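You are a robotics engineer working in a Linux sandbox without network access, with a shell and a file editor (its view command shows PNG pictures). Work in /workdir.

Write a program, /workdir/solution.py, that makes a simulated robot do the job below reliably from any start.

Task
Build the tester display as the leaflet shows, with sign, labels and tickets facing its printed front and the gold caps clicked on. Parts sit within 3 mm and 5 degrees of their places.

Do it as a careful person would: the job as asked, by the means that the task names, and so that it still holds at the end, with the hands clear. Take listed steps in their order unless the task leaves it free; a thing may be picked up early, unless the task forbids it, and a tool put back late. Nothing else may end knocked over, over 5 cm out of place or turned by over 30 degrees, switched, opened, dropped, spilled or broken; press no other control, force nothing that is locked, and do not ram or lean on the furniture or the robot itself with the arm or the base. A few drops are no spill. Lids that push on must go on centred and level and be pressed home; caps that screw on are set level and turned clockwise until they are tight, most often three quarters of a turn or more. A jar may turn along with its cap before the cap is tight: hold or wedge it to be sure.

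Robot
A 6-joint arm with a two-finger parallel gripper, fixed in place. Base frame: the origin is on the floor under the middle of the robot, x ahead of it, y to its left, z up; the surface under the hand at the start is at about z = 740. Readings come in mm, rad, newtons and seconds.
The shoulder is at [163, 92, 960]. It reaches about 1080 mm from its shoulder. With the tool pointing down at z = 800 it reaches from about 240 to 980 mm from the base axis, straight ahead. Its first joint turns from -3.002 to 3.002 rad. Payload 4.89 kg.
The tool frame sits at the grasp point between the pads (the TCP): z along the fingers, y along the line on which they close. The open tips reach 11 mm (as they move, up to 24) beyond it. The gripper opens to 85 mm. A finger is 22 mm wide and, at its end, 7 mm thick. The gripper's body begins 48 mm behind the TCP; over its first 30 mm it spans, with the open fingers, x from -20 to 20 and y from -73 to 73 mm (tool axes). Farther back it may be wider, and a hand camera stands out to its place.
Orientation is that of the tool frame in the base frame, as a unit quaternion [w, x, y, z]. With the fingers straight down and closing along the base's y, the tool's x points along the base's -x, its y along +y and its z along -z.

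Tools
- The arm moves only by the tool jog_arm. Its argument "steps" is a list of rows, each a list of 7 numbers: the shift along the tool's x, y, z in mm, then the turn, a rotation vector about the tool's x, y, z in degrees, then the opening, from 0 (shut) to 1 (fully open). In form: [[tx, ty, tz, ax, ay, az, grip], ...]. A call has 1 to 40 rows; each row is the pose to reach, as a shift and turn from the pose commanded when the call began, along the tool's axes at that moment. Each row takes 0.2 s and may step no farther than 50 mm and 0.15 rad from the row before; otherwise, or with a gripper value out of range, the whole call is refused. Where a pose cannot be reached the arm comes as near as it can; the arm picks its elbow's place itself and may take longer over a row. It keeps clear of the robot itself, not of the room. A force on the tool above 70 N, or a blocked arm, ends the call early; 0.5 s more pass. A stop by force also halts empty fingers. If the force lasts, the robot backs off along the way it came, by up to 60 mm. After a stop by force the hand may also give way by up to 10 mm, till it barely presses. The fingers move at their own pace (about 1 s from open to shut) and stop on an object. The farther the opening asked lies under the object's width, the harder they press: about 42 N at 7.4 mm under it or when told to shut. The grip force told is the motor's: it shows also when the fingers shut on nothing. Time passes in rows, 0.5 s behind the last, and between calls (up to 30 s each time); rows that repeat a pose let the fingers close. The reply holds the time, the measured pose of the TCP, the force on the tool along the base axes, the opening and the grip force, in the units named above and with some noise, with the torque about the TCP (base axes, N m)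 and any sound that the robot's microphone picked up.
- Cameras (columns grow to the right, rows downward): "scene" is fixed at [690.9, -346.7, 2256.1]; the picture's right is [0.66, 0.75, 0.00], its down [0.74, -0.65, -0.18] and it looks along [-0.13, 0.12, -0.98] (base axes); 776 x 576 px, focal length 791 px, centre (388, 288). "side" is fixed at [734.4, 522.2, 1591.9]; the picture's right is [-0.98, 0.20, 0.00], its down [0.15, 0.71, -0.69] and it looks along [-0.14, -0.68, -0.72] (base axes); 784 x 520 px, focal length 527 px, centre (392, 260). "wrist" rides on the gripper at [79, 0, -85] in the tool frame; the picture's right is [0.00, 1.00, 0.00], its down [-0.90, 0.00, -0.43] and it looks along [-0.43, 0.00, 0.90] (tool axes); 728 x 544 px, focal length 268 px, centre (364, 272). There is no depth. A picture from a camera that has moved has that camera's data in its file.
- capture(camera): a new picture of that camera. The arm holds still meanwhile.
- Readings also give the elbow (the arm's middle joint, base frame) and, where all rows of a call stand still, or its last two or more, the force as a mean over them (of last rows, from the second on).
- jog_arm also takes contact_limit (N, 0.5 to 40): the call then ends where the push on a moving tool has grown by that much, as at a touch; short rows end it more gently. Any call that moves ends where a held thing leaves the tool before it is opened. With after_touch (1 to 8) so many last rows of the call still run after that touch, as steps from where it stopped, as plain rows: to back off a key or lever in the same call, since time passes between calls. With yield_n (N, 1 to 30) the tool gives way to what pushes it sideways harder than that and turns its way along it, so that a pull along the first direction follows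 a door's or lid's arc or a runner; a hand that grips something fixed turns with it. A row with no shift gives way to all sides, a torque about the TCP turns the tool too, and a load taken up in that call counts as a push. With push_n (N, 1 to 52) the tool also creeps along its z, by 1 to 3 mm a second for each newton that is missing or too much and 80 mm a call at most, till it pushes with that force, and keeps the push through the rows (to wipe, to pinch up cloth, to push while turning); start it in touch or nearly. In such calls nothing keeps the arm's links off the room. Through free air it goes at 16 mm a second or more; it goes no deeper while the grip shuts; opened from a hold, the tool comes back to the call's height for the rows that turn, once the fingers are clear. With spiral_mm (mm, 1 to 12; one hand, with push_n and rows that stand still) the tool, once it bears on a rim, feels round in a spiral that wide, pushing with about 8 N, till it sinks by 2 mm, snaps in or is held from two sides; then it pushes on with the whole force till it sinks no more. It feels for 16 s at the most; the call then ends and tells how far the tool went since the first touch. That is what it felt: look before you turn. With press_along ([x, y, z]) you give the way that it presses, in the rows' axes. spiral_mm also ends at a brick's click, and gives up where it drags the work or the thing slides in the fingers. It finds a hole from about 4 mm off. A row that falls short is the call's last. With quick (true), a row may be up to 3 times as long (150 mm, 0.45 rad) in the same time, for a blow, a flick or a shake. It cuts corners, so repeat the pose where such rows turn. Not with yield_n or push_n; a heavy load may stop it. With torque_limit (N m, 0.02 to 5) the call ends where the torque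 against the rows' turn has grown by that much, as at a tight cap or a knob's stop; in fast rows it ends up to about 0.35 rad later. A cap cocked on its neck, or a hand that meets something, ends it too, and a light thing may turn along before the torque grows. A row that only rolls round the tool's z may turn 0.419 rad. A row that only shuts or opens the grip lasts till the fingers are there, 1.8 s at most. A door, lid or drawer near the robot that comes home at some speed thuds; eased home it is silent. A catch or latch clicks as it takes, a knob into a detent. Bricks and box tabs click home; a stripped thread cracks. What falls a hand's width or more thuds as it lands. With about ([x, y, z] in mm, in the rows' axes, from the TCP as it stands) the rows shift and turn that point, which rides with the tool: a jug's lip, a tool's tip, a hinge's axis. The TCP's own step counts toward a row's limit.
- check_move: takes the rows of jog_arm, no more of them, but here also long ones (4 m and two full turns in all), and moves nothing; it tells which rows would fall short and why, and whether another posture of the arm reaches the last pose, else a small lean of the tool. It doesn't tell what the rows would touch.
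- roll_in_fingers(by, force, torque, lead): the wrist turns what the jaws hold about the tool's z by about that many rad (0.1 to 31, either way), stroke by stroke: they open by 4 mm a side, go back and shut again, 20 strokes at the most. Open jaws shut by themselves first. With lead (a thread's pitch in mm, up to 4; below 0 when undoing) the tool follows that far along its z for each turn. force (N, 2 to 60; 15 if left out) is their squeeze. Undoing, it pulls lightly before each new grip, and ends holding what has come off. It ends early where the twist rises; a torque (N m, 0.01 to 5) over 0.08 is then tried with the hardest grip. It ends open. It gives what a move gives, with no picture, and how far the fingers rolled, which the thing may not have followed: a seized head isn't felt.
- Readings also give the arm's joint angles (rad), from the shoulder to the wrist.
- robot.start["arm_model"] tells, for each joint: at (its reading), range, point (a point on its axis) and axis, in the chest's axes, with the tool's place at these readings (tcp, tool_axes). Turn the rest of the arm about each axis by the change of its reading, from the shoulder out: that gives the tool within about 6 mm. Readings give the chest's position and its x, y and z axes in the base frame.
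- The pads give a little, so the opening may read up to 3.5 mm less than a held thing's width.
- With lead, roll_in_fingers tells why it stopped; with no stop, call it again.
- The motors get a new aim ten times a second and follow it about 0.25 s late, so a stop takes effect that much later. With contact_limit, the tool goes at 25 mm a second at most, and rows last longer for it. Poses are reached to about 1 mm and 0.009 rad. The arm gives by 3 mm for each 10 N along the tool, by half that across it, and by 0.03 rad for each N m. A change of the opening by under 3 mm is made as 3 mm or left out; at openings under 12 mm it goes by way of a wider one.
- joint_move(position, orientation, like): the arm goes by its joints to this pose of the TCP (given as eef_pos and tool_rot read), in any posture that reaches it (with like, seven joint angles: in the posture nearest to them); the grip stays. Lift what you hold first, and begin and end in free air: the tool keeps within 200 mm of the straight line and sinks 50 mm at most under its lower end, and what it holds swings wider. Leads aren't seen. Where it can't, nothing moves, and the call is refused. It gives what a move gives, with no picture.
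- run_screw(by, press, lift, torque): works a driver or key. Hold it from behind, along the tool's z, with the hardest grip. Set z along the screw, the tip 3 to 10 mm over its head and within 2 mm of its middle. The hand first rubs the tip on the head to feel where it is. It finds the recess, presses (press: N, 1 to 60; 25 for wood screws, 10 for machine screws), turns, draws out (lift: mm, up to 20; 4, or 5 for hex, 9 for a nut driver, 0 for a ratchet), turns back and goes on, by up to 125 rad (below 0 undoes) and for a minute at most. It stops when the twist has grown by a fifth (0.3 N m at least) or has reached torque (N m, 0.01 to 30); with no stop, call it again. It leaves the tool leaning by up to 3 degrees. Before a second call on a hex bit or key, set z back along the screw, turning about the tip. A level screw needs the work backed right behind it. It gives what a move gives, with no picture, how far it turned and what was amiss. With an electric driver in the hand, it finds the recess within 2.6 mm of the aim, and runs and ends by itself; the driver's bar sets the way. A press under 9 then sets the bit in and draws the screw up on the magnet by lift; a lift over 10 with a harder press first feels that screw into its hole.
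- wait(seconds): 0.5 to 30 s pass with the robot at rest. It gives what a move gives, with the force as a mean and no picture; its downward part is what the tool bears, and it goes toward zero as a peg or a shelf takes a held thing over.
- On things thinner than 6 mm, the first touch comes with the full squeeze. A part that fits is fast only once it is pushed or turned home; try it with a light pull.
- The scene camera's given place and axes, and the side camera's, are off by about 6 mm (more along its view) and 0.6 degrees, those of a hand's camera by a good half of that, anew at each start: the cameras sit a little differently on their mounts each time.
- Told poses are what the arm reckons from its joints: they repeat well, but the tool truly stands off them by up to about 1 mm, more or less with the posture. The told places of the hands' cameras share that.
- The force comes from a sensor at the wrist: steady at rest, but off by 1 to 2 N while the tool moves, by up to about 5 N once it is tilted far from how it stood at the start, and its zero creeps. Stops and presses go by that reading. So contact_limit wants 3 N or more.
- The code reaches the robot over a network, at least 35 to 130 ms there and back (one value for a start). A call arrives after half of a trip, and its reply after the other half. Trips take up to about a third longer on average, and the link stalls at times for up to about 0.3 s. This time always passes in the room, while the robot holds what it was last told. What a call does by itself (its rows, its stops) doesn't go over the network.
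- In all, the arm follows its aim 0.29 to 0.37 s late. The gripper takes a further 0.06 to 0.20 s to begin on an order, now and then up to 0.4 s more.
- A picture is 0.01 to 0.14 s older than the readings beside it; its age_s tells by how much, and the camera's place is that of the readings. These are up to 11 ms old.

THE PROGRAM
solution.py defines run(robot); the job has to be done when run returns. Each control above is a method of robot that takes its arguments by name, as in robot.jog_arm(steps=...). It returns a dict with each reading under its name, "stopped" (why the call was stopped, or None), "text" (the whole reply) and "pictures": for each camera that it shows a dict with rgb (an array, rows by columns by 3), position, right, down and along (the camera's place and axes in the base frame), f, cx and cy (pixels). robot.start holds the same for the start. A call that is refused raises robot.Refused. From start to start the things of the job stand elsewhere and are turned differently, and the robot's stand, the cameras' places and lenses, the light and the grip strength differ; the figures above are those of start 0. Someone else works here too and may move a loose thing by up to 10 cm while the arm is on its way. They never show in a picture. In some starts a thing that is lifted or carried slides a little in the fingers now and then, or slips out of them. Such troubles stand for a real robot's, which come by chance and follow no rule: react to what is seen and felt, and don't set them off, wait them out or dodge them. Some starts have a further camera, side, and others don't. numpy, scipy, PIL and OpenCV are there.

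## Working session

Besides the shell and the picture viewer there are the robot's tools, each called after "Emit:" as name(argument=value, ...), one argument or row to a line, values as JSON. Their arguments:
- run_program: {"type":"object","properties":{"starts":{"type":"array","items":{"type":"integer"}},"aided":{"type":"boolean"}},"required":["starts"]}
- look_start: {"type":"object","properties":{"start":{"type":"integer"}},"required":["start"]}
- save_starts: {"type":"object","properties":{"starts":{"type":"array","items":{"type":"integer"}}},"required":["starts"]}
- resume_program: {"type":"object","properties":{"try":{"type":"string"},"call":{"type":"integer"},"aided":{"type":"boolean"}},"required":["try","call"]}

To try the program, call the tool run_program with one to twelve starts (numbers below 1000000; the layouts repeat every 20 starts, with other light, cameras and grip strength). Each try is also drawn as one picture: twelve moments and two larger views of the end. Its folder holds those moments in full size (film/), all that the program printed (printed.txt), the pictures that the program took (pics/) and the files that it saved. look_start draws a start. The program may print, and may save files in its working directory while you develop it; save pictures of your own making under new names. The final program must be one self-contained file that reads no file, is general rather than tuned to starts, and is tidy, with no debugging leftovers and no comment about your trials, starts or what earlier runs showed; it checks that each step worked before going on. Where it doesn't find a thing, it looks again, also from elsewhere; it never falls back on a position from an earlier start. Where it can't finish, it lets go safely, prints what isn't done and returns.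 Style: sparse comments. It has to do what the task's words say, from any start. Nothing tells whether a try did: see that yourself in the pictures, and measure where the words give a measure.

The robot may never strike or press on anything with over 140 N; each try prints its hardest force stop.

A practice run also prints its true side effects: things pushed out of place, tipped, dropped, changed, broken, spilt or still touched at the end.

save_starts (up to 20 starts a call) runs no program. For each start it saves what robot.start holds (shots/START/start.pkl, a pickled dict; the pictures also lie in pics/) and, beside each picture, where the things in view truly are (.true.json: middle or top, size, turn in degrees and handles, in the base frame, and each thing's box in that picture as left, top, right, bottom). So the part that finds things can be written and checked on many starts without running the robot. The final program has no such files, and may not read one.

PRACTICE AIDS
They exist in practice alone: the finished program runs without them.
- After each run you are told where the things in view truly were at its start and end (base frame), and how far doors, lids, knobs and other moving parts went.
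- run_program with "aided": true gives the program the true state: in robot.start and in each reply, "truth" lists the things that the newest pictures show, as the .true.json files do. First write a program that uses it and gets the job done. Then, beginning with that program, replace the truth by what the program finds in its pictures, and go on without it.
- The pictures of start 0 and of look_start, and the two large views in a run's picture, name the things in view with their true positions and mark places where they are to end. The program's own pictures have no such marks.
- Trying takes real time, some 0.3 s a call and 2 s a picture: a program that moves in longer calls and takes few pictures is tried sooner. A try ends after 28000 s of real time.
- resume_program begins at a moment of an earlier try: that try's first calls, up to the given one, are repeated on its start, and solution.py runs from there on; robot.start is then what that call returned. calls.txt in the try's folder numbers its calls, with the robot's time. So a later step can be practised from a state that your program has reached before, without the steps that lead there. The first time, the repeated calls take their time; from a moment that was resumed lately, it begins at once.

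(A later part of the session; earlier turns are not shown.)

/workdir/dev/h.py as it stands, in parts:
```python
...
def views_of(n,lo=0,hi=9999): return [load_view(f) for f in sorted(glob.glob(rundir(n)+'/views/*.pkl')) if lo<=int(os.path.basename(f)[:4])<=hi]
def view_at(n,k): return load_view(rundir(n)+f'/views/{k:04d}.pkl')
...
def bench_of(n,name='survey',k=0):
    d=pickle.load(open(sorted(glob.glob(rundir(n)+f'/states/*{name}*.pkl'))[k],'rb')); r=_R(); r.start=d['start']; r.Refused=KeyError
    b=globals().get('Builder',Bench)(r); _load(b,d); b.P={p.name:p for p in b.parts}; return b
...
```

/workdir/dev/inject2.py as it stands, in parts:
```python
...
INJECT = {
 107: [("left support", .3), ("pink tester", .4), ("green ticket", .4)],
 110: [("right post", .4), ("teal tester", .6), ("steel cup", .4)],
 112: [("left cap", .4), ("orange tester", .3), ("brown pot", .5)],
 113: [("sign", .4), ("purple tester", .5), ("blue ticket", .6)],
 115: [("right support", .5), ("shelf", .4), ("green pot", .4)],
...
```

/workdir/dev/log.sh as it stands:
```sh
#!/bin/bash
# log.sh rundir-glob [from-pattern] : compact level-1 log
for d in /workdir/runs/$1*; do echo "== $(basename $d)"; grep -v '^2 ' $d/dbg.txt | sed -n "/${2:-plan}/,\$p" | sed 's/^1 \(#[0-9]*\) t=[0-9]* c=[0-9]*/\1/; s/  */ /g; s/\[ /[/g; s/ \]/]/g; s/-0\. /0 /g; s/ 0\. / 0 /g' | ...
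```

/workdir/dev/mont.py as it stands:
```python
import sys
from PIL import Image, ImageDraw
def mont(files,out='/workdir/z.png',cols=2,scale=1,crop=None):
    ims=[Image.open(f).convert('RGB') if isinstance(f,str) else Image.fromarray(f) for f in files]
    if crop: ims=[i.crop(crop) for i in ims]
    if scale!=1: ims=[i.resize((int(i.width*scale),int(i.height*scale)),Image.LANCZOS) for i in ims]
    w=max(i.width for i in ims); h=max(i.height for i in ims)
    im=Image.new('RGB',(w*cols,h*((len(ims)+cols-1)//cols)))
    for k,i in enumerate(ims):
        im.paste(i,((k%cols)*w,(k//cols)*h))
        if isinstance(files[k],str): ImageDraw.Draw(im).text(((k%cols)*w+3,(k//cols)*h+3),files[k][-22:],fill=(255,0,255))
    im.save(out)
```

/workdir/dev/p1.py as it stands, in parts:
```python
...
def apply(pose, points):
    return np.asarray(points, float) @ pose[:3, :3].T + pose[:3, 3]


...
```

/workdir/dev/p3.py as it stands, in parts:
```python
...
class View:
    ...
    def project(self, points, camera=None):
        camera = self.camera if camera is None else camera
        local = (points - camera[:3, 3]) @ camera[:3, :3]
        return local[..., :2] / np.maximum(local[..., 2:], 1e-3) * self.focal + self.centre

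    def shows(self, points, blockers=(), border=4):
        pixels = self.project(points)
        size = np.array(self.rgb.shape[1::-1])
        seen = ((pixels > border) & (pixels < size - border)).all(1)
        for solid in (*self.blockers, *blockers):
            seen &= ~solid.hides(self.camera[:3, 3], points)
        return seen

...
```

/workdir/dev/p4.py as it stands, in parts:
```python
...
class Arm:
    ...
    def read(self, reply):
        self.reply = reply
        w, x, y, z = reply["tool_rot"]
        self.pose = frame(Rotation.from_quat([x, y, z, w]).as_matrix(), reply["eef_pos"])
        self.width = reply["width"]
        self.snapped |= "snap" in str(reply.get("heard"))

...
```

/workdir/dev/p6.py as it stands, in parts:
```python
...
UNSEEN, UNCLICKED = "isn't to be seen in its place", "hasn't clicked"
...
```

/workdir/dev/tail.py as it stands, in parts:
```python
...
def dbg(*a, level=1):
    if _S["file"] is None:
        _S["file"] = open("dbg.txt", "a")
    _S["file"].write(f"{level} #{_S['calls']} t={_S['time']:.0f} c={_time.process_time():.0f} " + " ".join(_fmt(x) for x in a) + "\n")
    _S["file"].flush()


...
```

Emit:
run_program(
  starts=[107,110,112,113,115,119],
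  aided=true,
)

```text
start 107: the program ran to its end; ended at 1088 s after 506 calls; force stops 0; side effects: none; picture: runs/020_start107/film.png
truly, at the start (base frame, mm): shelf support middle [822.0, 107.0, 796.0], turned -135.0 degrees; grooved post middle [889.0, 40.0, 862.0], turned -135.0 degrees; shelf support middle [779.0, 65.0, 796.0], turned -135.0 degrees; grooved post middle [846.0, -2.0, 862.0], turned -135.0 degrees; display shelf middle [467.0, -172.0, 758.0], turned -129.0 degrees; header sign middle [908.0, -113.0, 797.0], turned -135.0 degrees; pink tester middle [454.0, -557.0, 793.0], turned -127.0 degrees; teal tester middle [525.0, -468.0, 793.0], turned 140.0 degrees; orange tester middle [408.0, -603.0, 793.0], turned -120.0 degrees; purple tester middle [500.0, -511.0, 793.0], turned -141.0 degrees; green cream pot middle [399.0, -501.0, 767.0], turned 81.0 degrees; green name ticket middle [302.0, -363.0, 767.0], turned -135.0 degrees; blue cream pot middle [486.0, -426.0, 767.0], turned -67.0 degrees; blue name ticket middle [249.0, -416.0, 767.0], turned -135.0 degrees; brown cream pot middle [339.0, -422.0, 767.0], turned -93.0 degrees; brown name ticket middle [355.0, -310.0, 767.0], turned -135.0 degrees
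truly, at the end (base frame, mm): shelf support middle [849.0, 179.0, 750.0], turned 45.0 degrees; grooved post middle [627.0, -409.0, 866.0], turned 44.0 degrees; shelf support middle [779.0, 65.0, 796.0], turned -135.0 degrees; grooved post middle [779.0, -256.0, 866.0], turned -134.0 degrees; display shelf middle [467.0, -172.0, 758.0], turned -129.0 degrees; header sign middle [703.0, -332.0, 951.0], turned -135.0 degrees; pink tester middle [454.0, -557.0, 793.0], turned -127.0 degrees; teal tester middle [525.0, -468.0, 793.0], turned 140.0 degrees; orange tester middle [408.0, -603.0, 793.0], turned -120.0 degrees; purple tester middle [500.0, -511.0, 793.0], turned -141.0 degrees; green cream pot middle [399.0, -501.0, 767.0], turned 81.0 degrees; green name ticket middle [302.0, -363.0, 767.0], turned -135.0 degrees; blue cream pot middle [486.0, -426.0, 767.0], turned -67.0 degrees; blue name ticket middle [249.0, -416.0, 767.0], turned -135.0 degrees; brown cream pot middle [339.0, -422.0, 767.0], turned -93.0 degrees; brown name ticket middle [355.0, -310.0, 767.0], turned -135.0 degrees
Stopped: the left support can't be put in its place.
Not done: the left support is not in its place; the right support is not in its place; the shelf is not in its place; the pink tester is not in its place; the teal tester is not in its place; the oran

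start 110: the program ran to its end; ended at 1349 s after 710 calls; force stops 0; side effects: none; picture: runs/020_start110/film.png
truly, at the start (base frame, mm): shelf support middle [857.0, 72.0, 796.0], turned -135.0 degrees; grooved post middle [924.0, 5.0, 862.0], turned -135.0 degrees; shelf support middle [815.0, 30.0, 796.0], turned -135.0 degrees; grooved post middle [882.0, -37.0, 862.0], turned -135.0 degrees; display shelf middle [567.0, -197.0, 758.0], turned -133.0 degrees; header sign middle [943.0, -149.0, 797.0], turned -135.0 degrees; pink tester middle [489.0, -593.0, 793.0], turned -127.0 degrees; teal tester middle [581.0, -501.0, 793.0], turned -147.0 degrees; orange tester middle [450.0, -634.0, 793.0], turned 47.0 degrees; purple tester middle [530.0, -555.0, 793.0], turned -105.0 degrees; green cream pot middle [397.0, -550.0, 767.0], turned -128.0 degrees; green name ticket middle [337.0, -398.0, 767.0], turned -135.0 degrees; blue cream pot middle [430.0, -366.0, 767.0], turned 20.0 degrees; blue name ticket middle [284.0, -451.0, 767.0], turned -135.0 degrees; brown cream pot middle [373.0, -466.0, 767.0], turned -139.0 degrees; brown name ticket middle [390.0, -345.0, 767.0], turned -135.0 degrees
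truly, at the end (base frame, mm): shelf support middle [787.0, -249.0, 800.0], turned -135.0 degrees; grooved post middle [662.0, -444.0, 866.0], turned 44.0 degrees; shelf support middle [619.0, -416.0, 800.0], turned -135.0 degrees; grooved post middle [814.0, -292.0, 866.0], turned -135.0 degrees; display shelf middle [703.0, -332.0, 832.0], turned -135.0 degrees; header sign middle [739.0, -368.0, 951.0], turned -135.0 degrees; pink tester middle [760.0, -275.0, 873.0], turned -134.0 degrees; teal tester middle [722.0, -314.0, 873.0], turned -135.0 degrees; orange tester middle [684.0, -352.0, 873.0], turned -134.0 degrees; purple tester middle [646.0, -391.0, 873.0], turned -135.0 degrees; green cream pot middle [727.0, -220.0, 785.0], turned -134.0 degrees; green name ticket middle [702.0, -195.0, 781.0], turned -135.0 degrees; blue cream pot middle [682.0, -266.0, 785.0], turned -136.0 degrees; blue name ticket middle [657.0, -240.0, 781.0], turned -135.0 degrees; brown cream pot middle [637.0, -311.0, 785.0], turned -135.0 degrees; brown name ticket middle [610.0, -285.0, 781.0], turned -135.0 degrees
The display is built.

start 112: the program ran to its end; ended at 2370 s after 1102 calls; force stops 0; side effects: none; picture: runs/020_start112/film.png
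truly, at the start (base frame, mm): shelf support middle [786.0, 1.0, 796.0], turned -135.0 degrees; grooved post middle [853.0, -66.0, 862.0], turned -135.0 degrees; shelf support middle [744.0, -41.0, 796.0], turned -135.0 degrees; grooved post middle [811.0, -108.0, 862.0], turned -135.0 degrees; display shelf middle [481.0, -300.0, 758.0], turned -147.0 degrees; header sign middle [873.0, -219.0, 797.0], turned -135.0 degrees; pink tester middle [419.0, -663.0, 793.0], turned -127.0 degrees; teal tester middle [511.0, -571.0, 793.0], turned -147.0 degrees; orange tester middle [373.0, -709.0, 793.0], turned -120.0 degrees; purple tester middle [465.0, -617.0, 793.0], turned -141.0 degrees; green cream pot middle [349.0, -653.0, 767.0], turned -148.0 degrees; green name ticket middle [267.0, -469.0, 767.0], turned -135.0 degrees; blue cream pot middle [366.0, -448.0, 767.0], turned 127.0 degrees; blue name ticket middle [214.0, -522.0, 767.0], turned -135.0 degrees; brown cream pot middle [312.0, -499.0, 767.0], turned -45.0 degrees; brown name ticket middle [320.0, -416.0, 767.0], turned -135.0 degrees
truly, at the end (base frame, mm): shelf support middle [715.0, -319.0, 800.0], turned -135.0 degrees; grooved post middle [743.0, -363.0, 866.0], turned -135.0 degrees; shelf support middle [549.0, -487.0, 800.0], turned -135.0 degrees; grooved post middle [591.0, -515.0, 866.0], turned 45.0 degrees; display shelf middle [632.0, -403.0, 832.0], turned -135.0 degrees; header sign middle [667.0, -439.0, 951.0], turned -135.0 degrees; pink tester middle [690.0, -346.0, 873.0], turned -135.0 degrees; teal tester middle [477.0, -534.0, 793.0], turned -138.0 degrees; orange tester middle [373.0, -709.0, 793.0], turned -120.0 degrees; purple tester middle [465.0, -617.0,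 793.0], turned -141.0 degrees; green cream pot middle [349.0, -653.0, 767.0], turned -148.0 degrees; green name ticket middle [267.0, -469.0, 767.0], turned -135.0 degrees; blue cream pot middle [366.0, -448.0, 767.0], turned 127.0 degrees; blue name ticket middle [214.0, -522.0, 767.0], turned -135.0 degrees; brown cream pot middle [312.0, -499.0, 767.0], turned -45.0 degrees; brown name ticket middle [320.0, -416.0, 767.0], turned -135.0 degrees
Not done: the teal tester is not in its place; the orange tester is not in its place; the purple tester is not in its place; the green pot is not in its place; the blue pot is not in its place; the br
            ~~~~~~~~~^^
  File "solution.py", line 1273, in look
    view = View(self.robot.capture(camera="wrist")["pictures"]["wrist"])
                ~~~~~~~~~~~~~~~~~~^^^^^^^^^^^^^^^^
  File "solution.py", line 2367, in call
    raise RuntimeError("too many calls")
RuntimeError: too many calls

start 113: the program ran to its end; ended at 1508 s after 841 calls; force stops 0; side effects: none; picture: runs/020_start113/film.png
truly, at the start (base frame, mm): shelf support middle [786.0, 72.0, 796.0], turned -135.0 degrees; grooved post middle [853.0, 5.0, 862.0], turned -135.0 degrees; shelf support middle [744.0, 30.0, 796.0], turned -135.0 degrees; grooved post middle [811.0, -37.0, 862.0], turned -135.0 degrees; display shelf middle [513.0, -168.0, 758.0], turned -156.0 degrees; header sign middle [873.0, -149.0, 797.0], turned -135.0 degrees; pink tester middle [414.0, -604.0, 793.0], turned 82.0 degrees; teal tester middle [511.0, -501.0, 793.0], turned -147.0 degrees; orange tester middle [373.0, -639.0, 793.0], turned -120.0 degrees; purple tester middle [465.0, -547.0, 793.0], turned -141.0 degrees; green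 cream pot middle [354.0, -401.0, 767.0], turned 142.0 degrees; green name ticket middle [267.0, -398.0, 767.0], turned -135.0 degrees; blue cream pot middle [464.0, -651.0, 762.0], turned 15.0 degrees; blue name ticket middle [214.0, -451.0, 767.0], turned -135.0 degrees; brown cream pot middle [311.0, -474.0, 767.0], turned -129.0 degrees; brown name ticket middle [320.0, -345.0, 767.0], turned -135.0 degrees
truly, at the end (base frame, mm): shelf support middle [715.0, -249.0, 800.0], turned -135.0 degrees; grooved post middle [592.0, -444.0, 866.0], turned 45.0 degrees; shelf support middle [549.0, -416.0, 800.0], turned -135.0 degrees; grooved post middle [744.0, -292.0, 866.0], turned -135.0 degrees; display shelf middle [632.0, -333.0, 832.0], turned -135.0 degrees; header sign middle [667.0, -368.0, 951.0], turned -135.0 degrees; pink tester middle [690.0, -275.0, 873.0], turned -133.0 degrees; teal tester middle [651.0, -313.0, 873.0], turned -134.0 degrees; orange tester middle [613.0, -352.0, 873.0], turned -135.0 degrees; purple tester middle [576.0, -390.0, 873.0], turned -135.0 degrees; green cream pot middle [656.0, -220.0, 785.0], turned -135.0 degrees; green name ticket middle [630.0, -195.0, 781.0], turned -135.0 degrees; blue cream pot middle [610.0, -266.0, 785.0], turned -135.0 degrees; blue name ticket middle [586.0, -240.0, 781.0], turned -135.0 degrees; brown cream pot middle [565.0, -311.0, 785.0], turned -135.0 degrees; brown name ticket middle [539.0, -285.0, 781.0], turned -135.0 degrees
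The display is built.

start 115: the program ran to its end; ended at 2269 s after 1003 calls; force stops 0; side effects: none; picture: runs/020_start115/film.png
truly, at the start (base frame, mm): shelf support middle [786.0, 72.0, 796.0], turned -135.0 degrees; grooved post middle [853.0, 5.0, 862.0], turned -135.0 degrees; shelf support middle [744.0, 30.0, 796.0], turned -135.0 degrees; grooved post middle [811.0, -37.0, 862.0], turned -135.0 degrees; display shelf middle [496.0, -197.0, 758.0], turned -134.0 degrees; header sign middle [873.0, -149.0, 797.0], turned -135.0 degrees; pink tester middle [419.0, -593.0, 793.0], turned -127.0 degrees; teal tester middle [519.0, -511.0, 793.0], turned 146.0 degrees; orange tester middle [375.0, -658.0, 793.0], turned -170.0 degrees; purple tester middle [465.0, -547.0, 793.0], turned -141.0 degrees; green cream pot middle [279.0, -450.0, 767.0], turned 29.0 degrees; green name ticket middle [267.0, -398.0, 767.0], turned -135.0 degrees; blue cream pot middle [473.0, -640.0, 762.0], turned -43.0 degrees; blue name ticket middle [214.0, -451.0, 767.0], turned -135.0 degrees; brown cream pot middle [406.0, -513.0, 767.0], turned 176.0 degrees; brown name ticket middle [320.0, -345.0, 767.0], turned -135.0 degrees
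truly, at the end (base frame, mm): shelf support middle [716.0, -249.0, 800.0], turned -135.0 degrees; grooved post middle [743.0, -292.0, 866.0], turned -135.0 degrees; shelf support middle [549.0, -416.0, 800.0], turned 45.0 degrees; grooved post middle [591.0, -444.0, 866.0], turned 45.0 degrees; display shelf middle [632.0, -333.0, 832.0], turned -135.0 degrees; header sign middle [667.0, -368.0, 951.0], turned -135.0 degrees; pink tester middle [690.0, -276.0, 873.0], turned -134.0 degrees; teal tester middle [652.0, -314.0, 873.0], turned -136.0 degrees; orange tester middle [614.0, -352.0, 873.0], turned -134.0 degrees; purple tester middle [575.0, -390.0, 873.0], turned -134.0 degrees; green cream pot middle [257.0, -573.0, 770.0], turned 72.0 degrees; green name ticket middle [630.0, -194.0, 781.0], turned -135.0 degrees; blue cream pot middle [611.0, -266.0, 785.0], turned -134.0 degrees; blue name ticket middle [585.0, -239.0, 781.0], turned -135.0 degrees; brown cream pot middle [566.0, -311.0, 785.0], turned -136.0 degrees; brown name ticket middle [539.0, -285.0, 781.0], turned -135.0 degrees
The display is built.

start 119: the program ran to its end; ended at 1875 s after 1102 calls; force stops 0; side effects: none; picture: runs/020_start119/film.png
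truly, at the start (base frame, mm): shelf support middle [857.0, 143.0, 796.0], turned -135.0 degrees; grooved post middle [924.0, 76.0, 862.0], turned -135.0 degrees; shelf support middle [815.0, 100.0, 796.0], turned -135.0 degrees; grooved post middle [882.0, 33.0, 862.0], turned -135.0 degrees; display shelf middle [554.0, -168.0, 758.0], turned 44.0 degrees; header sign middle [943.0, -78.0, 797.0], turned -135.0 degrees; pink tester middle [504.0, -520.0, 793.0], turned 98.0 degrees; teal tester middle [581.0, -430.0, 793.0], turned -147.0 degrees; orange tester middle [448.0, -554.0, 793.0], turned 173.0 degrees; purple tester middle [535.0, -476.0, 793.0], turned -141.0 degrees; green cream pot middle [462.0, -428.0, 767.0], turned -142.0 degrees; green name ticket middle [337.0, -327.0, 767.0], turned -135.0 degrees; blue cream pot middle [367.0, -520.0, 767.0], turned 37.0 degrees; blue name ticket middle [284.0, -380.0, 767.0], turned -135.0 degrees; brown cream pot middle [394.0, -344.0, 767.0], turned 52.0 degrees; brown name ticket middle [390.0, -274.0, 767.0], turned -135.0 degrees
truly, at the end (base frame, mm): shelf support middle [786.0, -178.0, 800.0], turned -135.0 degrees; grooved post middle [814.0, -221.0, 866.0], turned -135.0 degrees; shelf support middle [619.0, -345.0, 800.0], turned -135.0 degrees; grooved post middle [662.0, -373.0, 866.0], turned 45.0 degrees; display shelf middle [703.0, -261.0, 832.0], turned 45.0 degrees; header sign middle [738.0, -297.0, 951.0], turned -135.0 degrees; pink tester middle [760.0, -203.0, 873.0], turned -135.0 degrees; teal tester middle [722.0, -243.0, 873.0], turned -136.0 degrees; orange tester middle [684.0, -280.0, 873.0], turned -135.0 degrees; purple tester middle [645.0, -319.0, 873.0], turned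 -135.0 degrees; green cream pot middle [727.0, -150.0, 785.0], turned -135.0 degrees; green name ticket middle [701.0, -124.0, 781.0], turned -135.0 degrees; blue cream pot middle [681.0, -196.0, 785.0], turned -134.0 degrees; blue name ticket middle [656.0, -169.0, 781.0], turned -135.0 degrees; brown cream pot middle [636.0, -240.0, 785.0], turned -135.0 degrees; brown name ticket middle [580.0, -187.0, 750.0], turned -138.0 degrees
Not done: the brown ticket is not in its place.
  stopped = self.jog(poses[:count])
  File "solution.py", line 1070, in jog
    self.read(self.robot.jog_arm(steps=rows, **options))
              ~~~~~~~~~~~~~~~~~~^^^^^^^^^^^^^^^^^^^^^^^
  File "solution.py", line 2367, in call
    raise RuntimeError("too many calls")
RuntimeError: too many calls
```

```bash
cd /workdir; cat > dev/ev.sh <<'E'
#!/bin/bash
# ev.sh rundir [from-pattern] : only the eventful lines
W=${W:-140} /workdir/dev/log.sh $1 "${2:-INJECT}" | grep -E "^==|INJECT|TROUBLE|GAVE|PRINT The|searched|blobs|nudge|no plan|goal None|set down|touched|UNSEEN|again${X:+|$X}"
E
chmod +x dev/ev.sh; X="hover|plan" dev/ev.sh 020_start107 | head -70
```

```text
== 020_start107
#169 INJECTED left support [-400.26 -92.52 115.55 -119.34 119.7 15.44]
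#169 TROUBLE a move stopped (injected drop)
#186 blobs [[0.71 [-444. -125. 33.]]]
#196 searched left support [-470.92 -120.78 0.41] 86.46 0.88
#197 no plan left support 2
#197 no plan left support 119
#197 TROUBLE the hand can't get at the left support
#214 no plan left support 2
#214 no plan left support 119
#214 TROUBLE the hand can't get at the left support
#231 no plan left support 2
#231 no plan left support 119
#231 TROUBLE the hand can't get at the left support
#248 no plan left support 2
#248 no plan left support 119
#248 TROUBLE the hand can't get at the left support
#265 no plan left support 2
#265 no plan left support 119
#265 TROUBLE the hand can't get at the left support
#282 no plan left support 2
#282 no plan left support 119
#282 TROUBLE the hand can't get at the left support
#299 no plan left support 2
#299 no plan left support 119
#299 TROUBLE the hand can't get at the left support
#316 no plan left support 2
#316 no plan left support 119
#316 TROUBLE the hand can't get at the left support
#333 no plan left support 2
#333 no plan left support 119
#333 TROUBLE the hand can't get at the left support
#350 no plan left support 2
#350 no plan left support 119
#350 TROUBLE the hand can't get at the left support
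#367 no plan left support 2
#367 no plan left support 119
#367 TROUBLE the hand can't get at the left support
#384 no plan left support 2
#384 no plan left support 119
#384 TROUBLE the hand can't get at the left support
#401 no plan left support 2
#401 no plan left support 119
#401 TROUBLE the hand can't get at the left support
#418 no plan left support 2
#418 no plan left support 119
#418 TROUBLE the hand can't get at the left support
#435 no plan left support 2
#435 no plan left support 119
#435 TROUBLE the hand can't get at the left support
#452 no plan left support 2
#452 no plan left support 119
#452 TROUBLE the hand can't get at the left support
#469 no plan left support 2
#469 no plan left support 119
#469 TROUBLE the hand can't get at the left support
#486 no plan left support 2
#486 no plan left support 119
#486 TROUBLE the hand can't get at the left support
#503 no plan left support 2
#503 no plan left support 119
#503 TROUBLE the hand can't get at the left support
#503 GAVE UP the left support can't be put in its place
```

```bash
cd /workdir; cat dev/show.py; python3 dev/show.py 20/107 187 196 "left support"
```

```text
"""show.py run/start n n n ... [name=part] : montage of saved views (nearest at or before n), with the truth of a part"""
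exec(open('dev/h.py').read())
r=sys.argv[1]; A=[a for a in sys.argv[2:] if a.isdigit()]; names=[a for a in sys.argv[2:] if not a.isdigit()]
N=sorted(int(os.path.basename(f)[:4]) for f in glob.glob(rundir(r)+'/views/*.pkl')); ims=[]
b=bench_of(r,'before_left_post'); W=int(os.environ.get('W',480)); C=int(os.environ.get('C',3))
for a in A:
    n=max(k for k in N if k<=int(a)); v=view_at(r,n); im=cv2.resize(u8(v),(W,W*3//4),interpolation=cv2.INTER_AREA)
    cv2.putText(im,str(n),(5,20),0,0.7,(255,0,0),2); ims.append(im)
    f=rundir(r)+f'/truth/{n:04d}.pkl'
    for t in pickle.load(open(f,'rb')) if os.path.exists(f) else []:
        if any(x in t['name'] for x in names): print(n,t['name'],'mat',apply(inv(b.mat),t['centre']).round(1),'yaw',round(wrap(t['yaw']-heading(b.mat))),'tilt',t['tilt'],'tcp',apply(inv(b.mat),v.tool[:3,3]).round())
ims+=[ims[0]*0]*(-len(ims)%C)
cv2.imwrite('/tmp/a.png',np.vstack([np.hstack(ims[i:i+C]) for i in range(0,len(ims),C)])[...,::-1])
```

View /tmp/a.png

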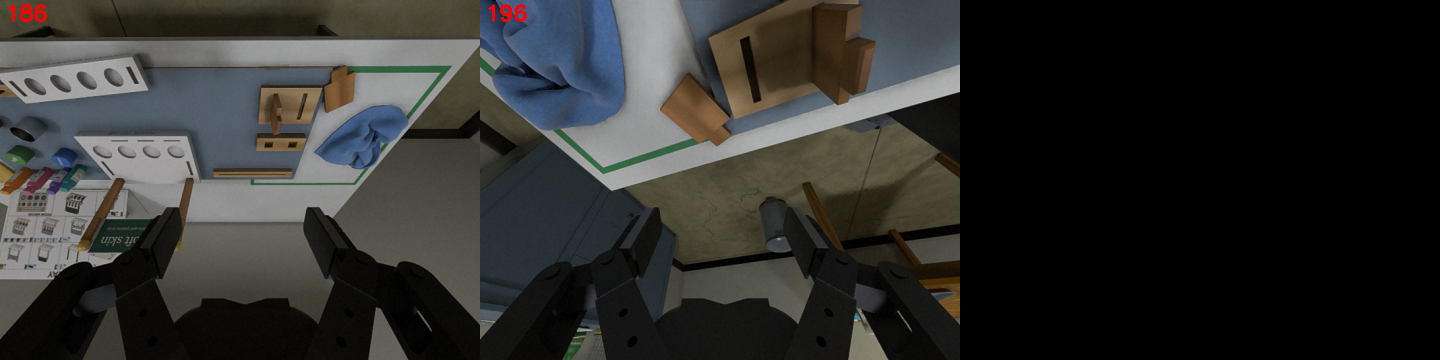

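```bash
cd /workdir; dev/ev.sh 020_start112 | head -130 | cut -c1-125
```

```text
== 020_start112
#160 INJECTED left cap [-281.59 -90.24 61.47 -15.49 179.31 -0.4]
#160 TROUBLE a move stopped (injected drop)
#177 again steel cup 0.66
#177 blobs [[1.44 [-282. -90. 12.]] [0.65 [-319. 104. 30.]] [0.10 [-200. 107. 26.]] [0.06 [-235. 111. 26.]]]
#234 TROUBLE the left cap isn't in the fingers as it should be
#235 plan left cap width 24.80 slants 0.03 0.03 yaw 80.00 goal None [-220. 0 0 0 0 -0.] 4.89
#239 set down -4.33
#256 again left cap 0.55
#256 again steel cup 0.69
#370 plan left cap width 24.80 slants 0.16 0.24 yaw -80.00 goal None [-113. 137. 218. 0 0 -0.] 1.51
#492 TROUBLE the left cap doesn't go in
#493 no plan left cap 60
#511 again left cap 0.44
#511 again steel cup 0.67
#511 blobs [[0.60 [-302. 104. 29.]] [0.05 [-199. 107. 26.]]]
#557 blobs [[0.04 [-329. 116. 24.]] [0.04 [-299. 105. 29.]] [0.03 [-363. 116. 24.]] [0.01 [-220. 120. 23.]]]
#601 TROUBLE the left cap isn't to be found
#617 again steel cup 0.64
#617 blobs [[0.68 [-290. 106. 29.]] [0.01 [-380. 120. 23.]]]
#663 blobs [[0.68 [-289. 106. 27.]] [0.02 [-390. -85. 26.]]]
#696 TROUBLE the left cap isn't to be found
#712 again steel cup 0.70
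#712 blobs [[0.65 [-305. 106. 28.]] [0.01 [-400. 10. 28.]]]
#758 blobs [[0.01 [-345. 120. 23.]] [0.01 [-330. 100. 33.]]]
#791 TROUBLE the left cap isn't to be found
#807 blobs [[0.63 [-314. 103. 30.]] [0.13 [-220. 105. 30.]]]
#853 blobs [[0.19 [-317. 110. 27.]] [0.03 [-221. 120. 23.]] [0.02 [-252. 120. 23.]]]
#897 GAVE UP the left cap can't be put in its place
#989 TROUBLE a move stopped (stopped in row 6: the held thing left the tool; the commanded pose is now the measured one)
#1006 again steel cup 0.69
#1006 blobs [[0.62 [327. 122. 16.]] [0.02 [325. 175. 11.]] [0.01 [390. 165. -5.]]]
#1014 searched pink tester [329.26 120.11 43.87] 0.00 0.70
#1027 TROUBLE a move stopped (stopped in row 6: the held thing left the tool; the commanded pose is now the measured one)
#1043 again steel cup 0.69
#1043 blobs [[0.70 [331. 122. 17.]] [0.06 [414. 156. 24.]] [0.05 [392. 167. 5.]]]
#1051 searched pink tester [333.2 120.57 43.85] 0.00 0.75
#1083 TROUBLE a move stopped (stopped in row 8: the held thing left the tool; the commanded pose is now the measured one)
 self.survey_again()
 File "solution.py", line 1373, in survey_again
```

```bash
cd /workdir; grep -n "" runs/020_start112/dbg.txt | awk -F'#' '{split($2,a," "); n=a[1]+0; if (n>=177 && n<=260) print}' | grep -v "  jog\|travel\|again\|neighbour" | sed 's/^[0-9]*:. //; s/t=[0-9]* c=[0-9]* //; s/  */ /g' | cut -c1-150 | head -50; python3 dev/show.py 20/112 180 184 186 233 238 245
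```

```text
#177 base [-0.04 0.04 -0.09 0. -0. -0.01] 0.96
#177 located left cap [-282.27 -89.68 0.02 0. 0. 0. ] 0.79
#177 blobs [[1.44 [-282. -90. 12.]] [0.65 [-319. 104. 30.]] [0.10 [-200. 107. 26.]] [0.06 [-235. 111. 26.]]]
#187 likely 0 [0.63] 180.00 [703.47 -81.88 752.5 ]
#187 likely 1 [0.62] 176.74 [703.59 -82.6 752.69]
#187 likely 1 [0.62] 129.44 [706.59 -79.52 754.38]
#187 likely 1 [0.6] 135.41 [706.33 -79.9 754.7 ]
#187 likely 1 [0.58] 124.89 [707.11 -80.32 755.29]
#187 likely 1 [0.55] 120.13 [706.6 -79.82 755.94]
#187 fit 178.87 0.71 0.57 0.99 -3.90
#187 fit 178.57 0.72 0.57 0.96 -3.88
#187 fit 146.20 0.47 0.53 0.70 -4.47
#187 fit 149.49 0.52 0.55 0.75 -4.49
#187 fit 131.06 0.45 0.58 0.70 -4.46
#187 fit 131.40 0.44 0.59 0.70 -4.32
#220 likely 0 [0.7] 180.00 [703.59 -82.28 753.1 ]
#220 likely 1 [0.69] 174.17 [703.17 -82.54 752.75]
#220 likely 1 [0.68] 168.68 [703.74 -83.33 753.62]
#220 likely 1 [0.67] 176.08 [703.96 -82.38 753.19]
#220 likely 1 [0.64] 159.39 [703.07 -84.03 753.93]
#220 likely 1 [0.61] 122.43 [706.84 -79.73 755.5 ]
#220 fit 177.89 0.68 0.60 0.98 -3.96
#220 fit 177.51 0.67 0.60 0.93 -4.03
#220 fit 177.74 0.67 0.59 0.92 -3.99
#220 fit 177.91 0.67 0.57 0.92 -3.95
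#220 fit 177.48 0.67 0.59 0.92 -4.02
#220 fit 128.30 0.46 0.60 0.72 -4.35
#221 plan left cap width 24.80 slants 0.00 0.00 yaw 80.00 goal 0 [-113. 137. 218. 0. -0. -0.] 0.96
#224 hover [ 0.14 -0.03 0.06 -0. 0. -0. ] 0.84
#231 gripped 24.80 [-0.20 -0.30 0.10] [-0.68 -0.86 -0.26 -0.11 -0.03 -0.12]
#234 in hand [ 0.26 0.12 0.14 -0.01 -0. -0. ] [0.13 0.06 0.10 0.02 -0.10 -0.12 -0.09] 22.40
#234 TROUBLE the left cap isn't in the fingers as it should be
#234 PRINT At the left cap: the left cap isn't in the fingers as it should be.
#235 plan left cap width 24.80 slants 0.03 0.03 yaw 80.00 goal None [-220. -0. 0. -0. -0. -0.] 4.89
#237 in hand [ 0.12 -0.03 0.09 0. 0. 0. ] [0.11 0.05 0.04 -0.06 -0.06 -0.12 -0.15] 22.40
#239 set down -4.33
#256 base [ 0.08 0.05 0.11 0. -0. 0.01] 0.97
#257 plan left cap width 24.80 slants 0.00 0.00 yaw -80.00 goal 0 [-113. 137. 218. 0. -0. -0.] 0.96
#260 hover [ 0.76 0.25 -0.04 -0. -0. 0. ] 0.46
```

View /tmp/a.png

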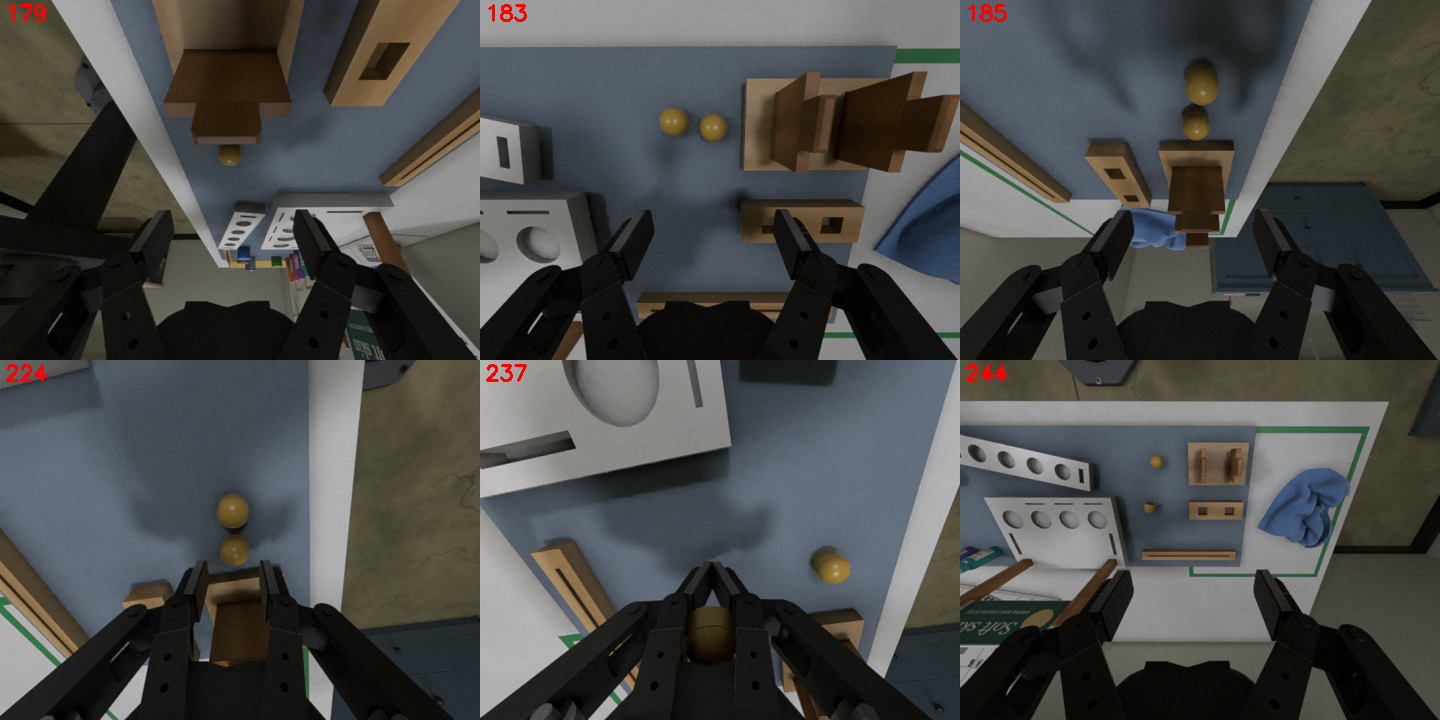

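```bash
cd /workdir; export OMP_NUM_THREADS=1 OPENBLAS_NUM_THREADS=1
cat > dev/crop.py <<'E'
"""crop.py run/start x y z size n n n : crops round a point given in the mat frame"""
exec(open('dev/h.py').read())
r=sys.argv[1]; b=bench_of(r,'before_left_post'); P=apply(b.mat,[float(a) for a in sys.argv[2:5]]); S=float(sys.argv[5]); ims=[]
A=[int(a) for a in sys.argv[6:]]; V=views_of(r,A[0],A[1]) if len(A)==2 else [view_at(r,n) for n in A]
for v in V:
    c=v.project(P); s=S*v.focal/((P-v.camera[:3,3])@v.camera[:3,2])
    if not v.shows(P[None]).all(): continue
    M=np.array([[120/s,0,120-120/s*c[0]],[0,120/s,120-120/s*c[1]]]); im=cv2.warpAffine(np.clip(v.rgb*float(os.environ.get('G',1.2)),0,255).astype(np.uint8),M,(240,240),flags=cv2.INTER_CUBIC)
    cv2.putText(im,str(v.n),(5,20),0,0.6,(255,0,0),2); ims.append(im)
C=min(6,len(ims)); ims+=[ims[0]*0]*(-len(ims)%C)
cv2.imwrite('/tmp/a.png',np.vstack([np.hstack(ims[i:i+C]) for i in range(0,len(ims),C)])[...,::-1])
E
python3 dev/crop.py 20/112 -282 -90 10 35 178 224; grep -A0 "^2 #22[5-9]\|^2 #23[0-9]" runs/020_start112/dbg.txt | sed 's/t=[0-9]* c=[0-9]* //; s/  */ /g' | cut -c1-170;  grep "^2 #15[0-9]\|^2 #160\|^1 #15[0-9]" runs/020_start112/dbg.txt | sed 's/t=[0-9]* c=[0-9]* //; s/  */ /g' | cut -c1-170
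```

```text
2 #225 jog 1 {} [-0.37 0.09 -0.34 -0.11 -0.03 -0.12] [-0.30 0.70 0.40] 38.80 0.00 None 
2 #226 jog 6 {'contact_limit': 6} [ 0.47 0.23 0.12 -0.08 -0.03 -0.09] [-0.50 0.10 0.00] 38.80 0.10 None 
2 #227 jog 1 {} [ 0.37 0.25 -0.06 -0.11 -0.03 -0.12] [-0.50 0.20 0.10] 38.80 0.00 None 
2 #228 jog 1 {} [ 0.54 0.36 -0.05 -0.08 -0.03 -0.09] [-0.40 0.00 0.00] 38.80 0.10 None 
2 #229 jog 1 {} [ 0.81 0.54 -0.05 -0.08 -0.03 -0.09] [-0.50 0.00 0.10] 38.80 0.10 None 
2 #230 jog 1 {} [-0.04 -0.31 -0.25 -0.08 -0.03 -0.09] [-0.40 -0.20 -0.10] 38.80 0.00 None 
2 #231 jog 1 {} [ 0.01 -0.39 -0.25 -0.08 -0.03 -0.09] [-0.20 -0.30 0.10] 24.80 34.90 None 
--
2 #232 jog 6 {} [ 0.06 -0.1 0.05 -0.08 -0.03 -0.09] [0.10 0.20 -0.30] 24.80 35.20 None 
2 #232 travel 0.12 85 19 [-114.02 136.87 270.85] [17.05 2.51]
2 #233 jog 19 {} [ 0.59 -0.26 0.08 0. 0.03 0.08] [-0.50 0.10 -0.10] 22.40 29.20 None 
--
2 #235 jog 4 {} [ 0.38 -0.11 0.06 0. 0.03 0.06] [-0.50 0.10 -0.30] 22.40 28.80 None 
--
2 #235 travel 0.12 85 16 [-220.73 0.13 46.1 ] [2.35 18.00]
2 #236 jog 16 {} [ 0.08 -0.03 0.43 0. 0.03 0.08] [0.50 -0.10 -0.30] 22.40 28.40 None 
--
2 #238 jog 1 {} [ 0. -0.09 0.23 0. 0.03 0.08] [0.30 -0.20 -0.20] 22.40 28.60 None 
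2 #239 jog 12 {'contact_limit': 3} [-0.11 0.09 0. 0. 0.03 0.06] [-0.60 0.40 0.70] 22.10 27.30 stopped in row 11: the force on the tool changed by as much as was asked; th
2 #150 jog 25 {} [ 0.01 -0. 0.18 -0.15 -0.21 -0.23] [0.00 -0.80 0.20] 39.10 0.10 None 
1 #151 hover [ 0.52 -0.03 -0.02 0. -0. 0. ] 0.80
2 #151 neighbour right cap 1.00
2 #151 neighbour left support 1.00
2 #151 neighbour right support 1.00
2 #152 jog 1 {} [-0.4 -0.34 0.06 -0.1 -0.05 -0.23] [-0.60 0.00 0.40] 39.10 0.10 None 
2 #153 jog 1 {} [ 0.14 -0.14 -0.06 -0.12 -0.19 -0.18] [-0.90 -0.20 0.30] 39.10 0.20 None 
2 #154 jog 6 {'contact_limit': 6} [ 0.4 0.05 -0.18 -0.12 -0.19 -0.18] [0.10 0.10 0.30] 39.10 0.10 None 
2 #155 jog 1 {} [ 0.58 0.2 -0.37 -0.15 -0.21 -0.23] [-0.10 0.00 0.10] 39.10 0.00 None 
2 #156 jog 1 {} [ 0.05 -0.14 -0.08 0.29 0.06 0.18] [0.30 -0.30 -0.10] 39.10 0.00 None 
2 #157 jog 1 {} [ 0.11 -0.06 -0.18 0.29 0.06 0.18] [0.20 0.00 0.10] 24.80 31.50 None 
1 #157 gripped 24.80 [0.20 0.00 0.10] [-0.15 -0.15 -0.27 0.26 0. 0.12]
2 #158 jog 6 {} [-0.08 -0.14 0.32 0.29 0.06 0.18] [-0.30 -0.20 -0.80] 24.80 31.50 None 
2 #158 travel 0.12 85 19 [-113.06 136.73 270.85] [16.82 2.51]
2 #160 jog 19 {} [ 0. 0. 0. -0. -0. 0.] [-0.30 0.60 -0.50] 14.30 0.00 injected drop 
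```

View /tmp/a.png

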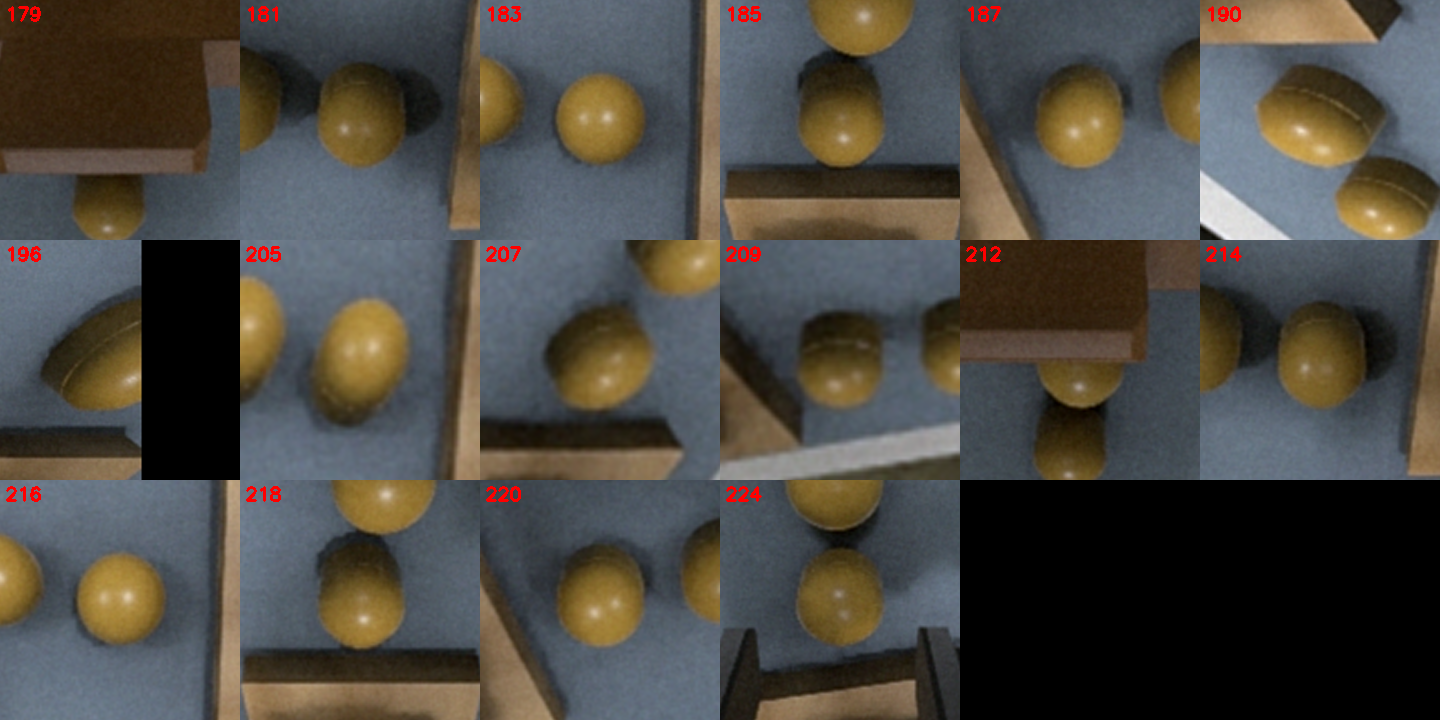

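```bash
cd /workdir; cat > dev/rng.sh <<'E'
#!/bin/bash
# rng.sh rundir lo hi [exclude-pattern] : log lines of a call range
awk -v lo=$2 -v hi=$3 '{n=substr($2,2)+0; if (n>=lo && n<=hi) print}' /workdir/runs/$1/dbg.txt | grep -Ev "${4:-again|neighbour|PRINT At|^2 .* base }" | sed 's/^. //; s/t=[0-9]* c=[0-9]* //; s/  */ /g; s/\[ /[/g; s/ \]/]/g; s/-0\. /0 /g; s/ 0\. / 0 /g' | cut -c1-${W:-150} | head -${N:-60}
E
chmod +x dev/rng.sh; dev/rng.sh 020_start112 975 1100 "again|neighbour|PRINT At|base |likely|fit |travel|jog [0-9]* {} .*None" ; grep -h "^#98[89]\|^#102[67]\|^#108[23]" runs/020_start112/texts.txt | cut -c1-200; grep -A8 "^#989 " runs/020_start112/texts.txt | cut -c1-150; grep -c "left the tool" runs/020_start*/texts.txt; grep -h "left the tool" runs/020_start*/dbg.txt | grep TROUBLE | cut -c1-100
```

```text
#988 time: 2161.5
#989 time: 2163.2
#1026 time: 2235.7
#1027 time: 2237.2
#1082 time: 2337.1
#1083 time: 2339.4
#989 time: 2163.2
eef_pos: [427.2, -647.7, 935.1]
tool_rot: [0.087, 0.06, 0.994, -0.006]
force: [0.2, -1.2, -0.2]
moment: [0.14, 0.03, 0.06]
width: 20.1
grip_force: 0.1
joint angles: [-1.288, 0.607, 0.0, 1.337, 2.014, 1.41, -1.162]
elbow: [134.0, -230.9, 1309.2]
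runs/020_start107/texts.txt:0
runs/020_start110/texts.txt:0
runs/020_start112/texts.txt:3
runs/020_start113/texts.txt:0
runs/020_start115/texts.txt:0
runs/020_start119/texts.txt:0
1 #989 t=2163 c=299 TROUBLE a move stopped (stopped in row 6: the held thing left the tool; the comm
1 #1027 t=2237 c=309 TROUBLE a move stopped (stopped in row 6: the held thing left the tool; the com
1 #1083 t=2339 c=321 TROUBLE a move stopped (stopped in row 8: the held thing left the tool; the comgrep: Invalid content of \{\}
```

```bash
cd /workdir; dev/rng.sh 020_start112 975 1100 "again|neighbour|PRINT At|base |likely|fit |travel|jog 1 " | grep -v "jog.*85.[0-9]0 0.[01]0 None"
```

```text
#976 jog 10 {'contact_limit': 4} [-0.03 -0.6 0 0.04 -0.02 -0.08] [0.30 -0.10 0.80] 30.90 35.30 stopped in row 10: the force on the tool changed by as 
#976 descent [0.00 0.00] 0.28 [0.30 -0.10 0.80] None
#978 jog 4 {} [-0.41 -0.53 -0.14 0.04 -0.02 -0.08] [0.10 -0.50 0.40] 42.80 0.00 None 
#980 marks shelf 0.00 0.00
#980 SEEN shelf [0.08 -0.01 0.21 0.09 -0.02 0.06] 0.82 1
#981 plan pink tester width 30 slants 10.00 10.00 yaw 30.00 goal 0 [-87. 86. 80. 0 0 -0.] 1.75
#982 jog 19 {} [0.17 0.14 0.66 0.03 -0.01 -0.09] [-0.30 -1.10 -0.40] 42.80 0.10 None 
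#983 hover [0.06 0.1 0.12 0 0 -0.] 0.92
#983 facing 0.75
#985 jog 8 {'contact_limit': 6} [0.08 -0.04 -0.01 0 -0.09 0.15] [0.10 -0.50 0.60] 42.80 0.10 None 
#987 gripped 29.60 [0.10 -0.20 1.00] [0.01 -0.02 -0.33 0 -0.12 0.21]
#988 jog 6 {} [-0.14 0.13 0.57 0 -0.09 0.15] [0.30 -0.90 -1.00] 29.60 32.50 None 
#989 jog 21 {} [0. 0 0. 0 0. -0.] [0.20 -1.20 -0.20] 20.10 0.10 stopped in row 6: the held thing left the tool; the commanded pose is now the measured
#989 TROUBLE a move stopped (stopped in row 6: the held thing left the tool; the commanded pose is now the measured one)
#990 jog 4 {} [-0.1 0.01 0.02 -0.12 -0.11 0.01] [0.10 -1.10 0.10] 20.10 0.10 None 
#991 jog 3 {'contact_limit': 10} [0.02 0.34 0.4 -0.12 -0.11 0.01] [-0.10 -0.90 0.10] 20.10 0.00 None 
#1006 located pink tester [329.89 120.04 0.43 0 0 0.] 0.93
#1006 blobs [[0.62 [327. 122. 16.]] [0.02 [325. 175. 11.]] [0.01 [390. 165. -5.]]]
#1014 searched pink tester [329.26 120.11 43.87] 0.00 0.70
#1015 plan pink tester width 30 slants 10.00 10.00 yaw 0.00 goal 0 [-87. 87. 80. 0 0 -0.] 1.77
#1017 jog 23 {} [0.4 0.14 0.23 -0.16 0.13 -0.06] [0.30 -0.20 0.40] 42.20 0.10 None 
#1018 hover [-0.29 0 -0.06 0 0 0.] 0.92
#1018 facing 1.75
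#1020 jog 8 {'contact_limit': 6} [0.05 0.22 -0.3 0 0.09 0.08] [-0.90 -0.10 0.20] 42.20 0.00 None 
#1022 gripped 29.90 [-1.10 -0.30 0.50] [0.1 0.21 -0.51 0 0.12 0.11]
#1023 jog 6 {} [0. 0 0. 0 0 -0.] [-0.10 -0.70 -0.70] 21.10 2.90 stopped in row 6: the held thing left the tool; the commanded pose is now the measured
#1024 jog 4 {} [0.02 0 0.1 0 0 -0.] [-0.20 -0.50 -0.90] 21.10 2.60 None 
#1025 jog 8 {'contact_limit': 3} [0.24 -0.18 -0.04 0.08 -0.14 0.1] [0.10 -1.10 -0.30] 21.10 17.50 stopped in row 3: the force on the tool changed by a
#1027 jog 4 {} [0.39 0 -0.78 0.08 -0.14 0.1] [0.60 -0.40 -0.10] 38.10 0.00 None 
#1027 TROUBLE a move stopped (stopped in row 6: the held thing left the tool; the commanded pose is now the measured one)
#1028 jog 3 {'contact_limit': 10} [0.44 0.01 -0.51 0.01 -0.22 -0.03] [0.10 -0.90 -0.30] 38.10 0.00 None 
#1038 jog 6 {} [-0.38 0.35 0.37 -0.12 -0.08 0.01] [-0.70 0.50 -0.20] 84.70 0.10 None 
#1043 located pink tester [333.66 119.91 0.49 0 0 0.] 0.93
#1043 blobs [[0.70 [331. 122. 17.]] [0.06 [414. 156. 24.]] [0.05 [392. 167. 5.]]]
#1051 searched pink tester [333.2 120.57 43.85] 0.00 0.75
#1052 plan pink tester width 30 slants 10.00 10.00 yaw -10.00 goal 0 [-87. 87. 80. 0 0 -0.] 1.79
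#1054 jog 25 {} [-0.21 -0.28 0 0.25 -0.2 -0.] [0.30 0.00 0.60] 42.20 0.00 None 
#1055 hover [-0.3 0.17 -0.01 0 0 0.] 0.94
#1055 facing 1.00
```

```bash
cd /workdir; dev/ev.sh 020_start115 | grep -v "again steel" | head -75 | cut -c1-135
```

```text
== 020_start115
#196 INJECTED right support [-340.72 -93.22 115.41 -119.41 119.21 15.22]
#196 TROUBLE a move stopped (injected drop)
#213 blobs [[1.34 [-16. -4. 39.]]]
#223 searched right support [-13.37 0.2 29.78] 89.88 0.90
#261 INJECTED shelf [-6.18 -108.96 70.51 -124.33 121.01 9.65]
#261 TROUBLE a move stopped (injected drop)
#278 blobs [[1.14 [-5. -78. 10.]] [0.05 [320. -160. 3.]] [0.04 [-77. -160. 3.]] [0.02 [-175. -160. 3.]]]
#288 searched shelf [-6.15 -80.3 8.86] 0.00 1.00
#408 INJECTED green pot [327.29 -77.26 78.01 138.2 104.82 -12.14]
#408 TROUBLE a move stopped (injected drop)
#425 blobs [[0.64 [427. -8. 17.]] [0.28 [-368. 196. -2.]] [0.01 [370. 295. 23.]]]
#436 searched green pot [425.64 -10.46 17.91] 4.31 0.24
#478 blobs [[0.64 [427. -8. 17.]] [0.28 [-368. 197. -2.]] [0.01 [370. 295. 23.]]]
#489 searched green pot [425.54 -10.64 17.68] 7.41 0.23
#518 TROUBLE the green pot isn't to be found
#534 blobs [[0.64 [427. -8. 17.]] [0.28 [-367. 196. -2.]] [0.01 [370. 295. 23.]]]
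#545 searched green pot [425.12 -10.55 17.9] 7.00 0.22
#585 blobs [[0.64 [427. -8. 17.]] [0.28 [-368. 197. -3.]] [0.01 [370. 295. 23.]]]
#596 searched green pot [425.75 -10.52 17.9] 5.12 0.22
#625 TROUBLE the green pot isn't to be found
#641 blobs [[0.64 [427. -8. 17.]] [0.28 [-365. 196. -3.]] [0.01 [370. 295. 23.]]]
#652 searched green pot [425.39 -10.69 17.63] 7.26 0.22
#694 blobs [[0.64 [427. -8. 17.]] [0.28 [-365. 198. -4.]] [0.01 [370. 295. 23.]]]
#705 searched green pot [425.8 -10.62 18.21] 7.61 0.23
#734 TROUBLE the green pot isn't to be found
#750 blobs [[0.64 [427. -8. 17.]] [0.28 [-365. 196. -3.]] [0.01 [370. 295. 23.]]]
#761 searched green pot [429.81 -8.53 20.74] 8.20 0.27
#803 blobs [[0.64 [427. -8. 16.]] [0.28 [-366. 197. -3.]] [0.01 [370. 295. 23.]]]
#814 searched green pot [425.47 -10.47 18.18] 6.11 0.23
#843 GAVE UP the green pot can't be put in its place
#1003 PRINT The display is built.
```

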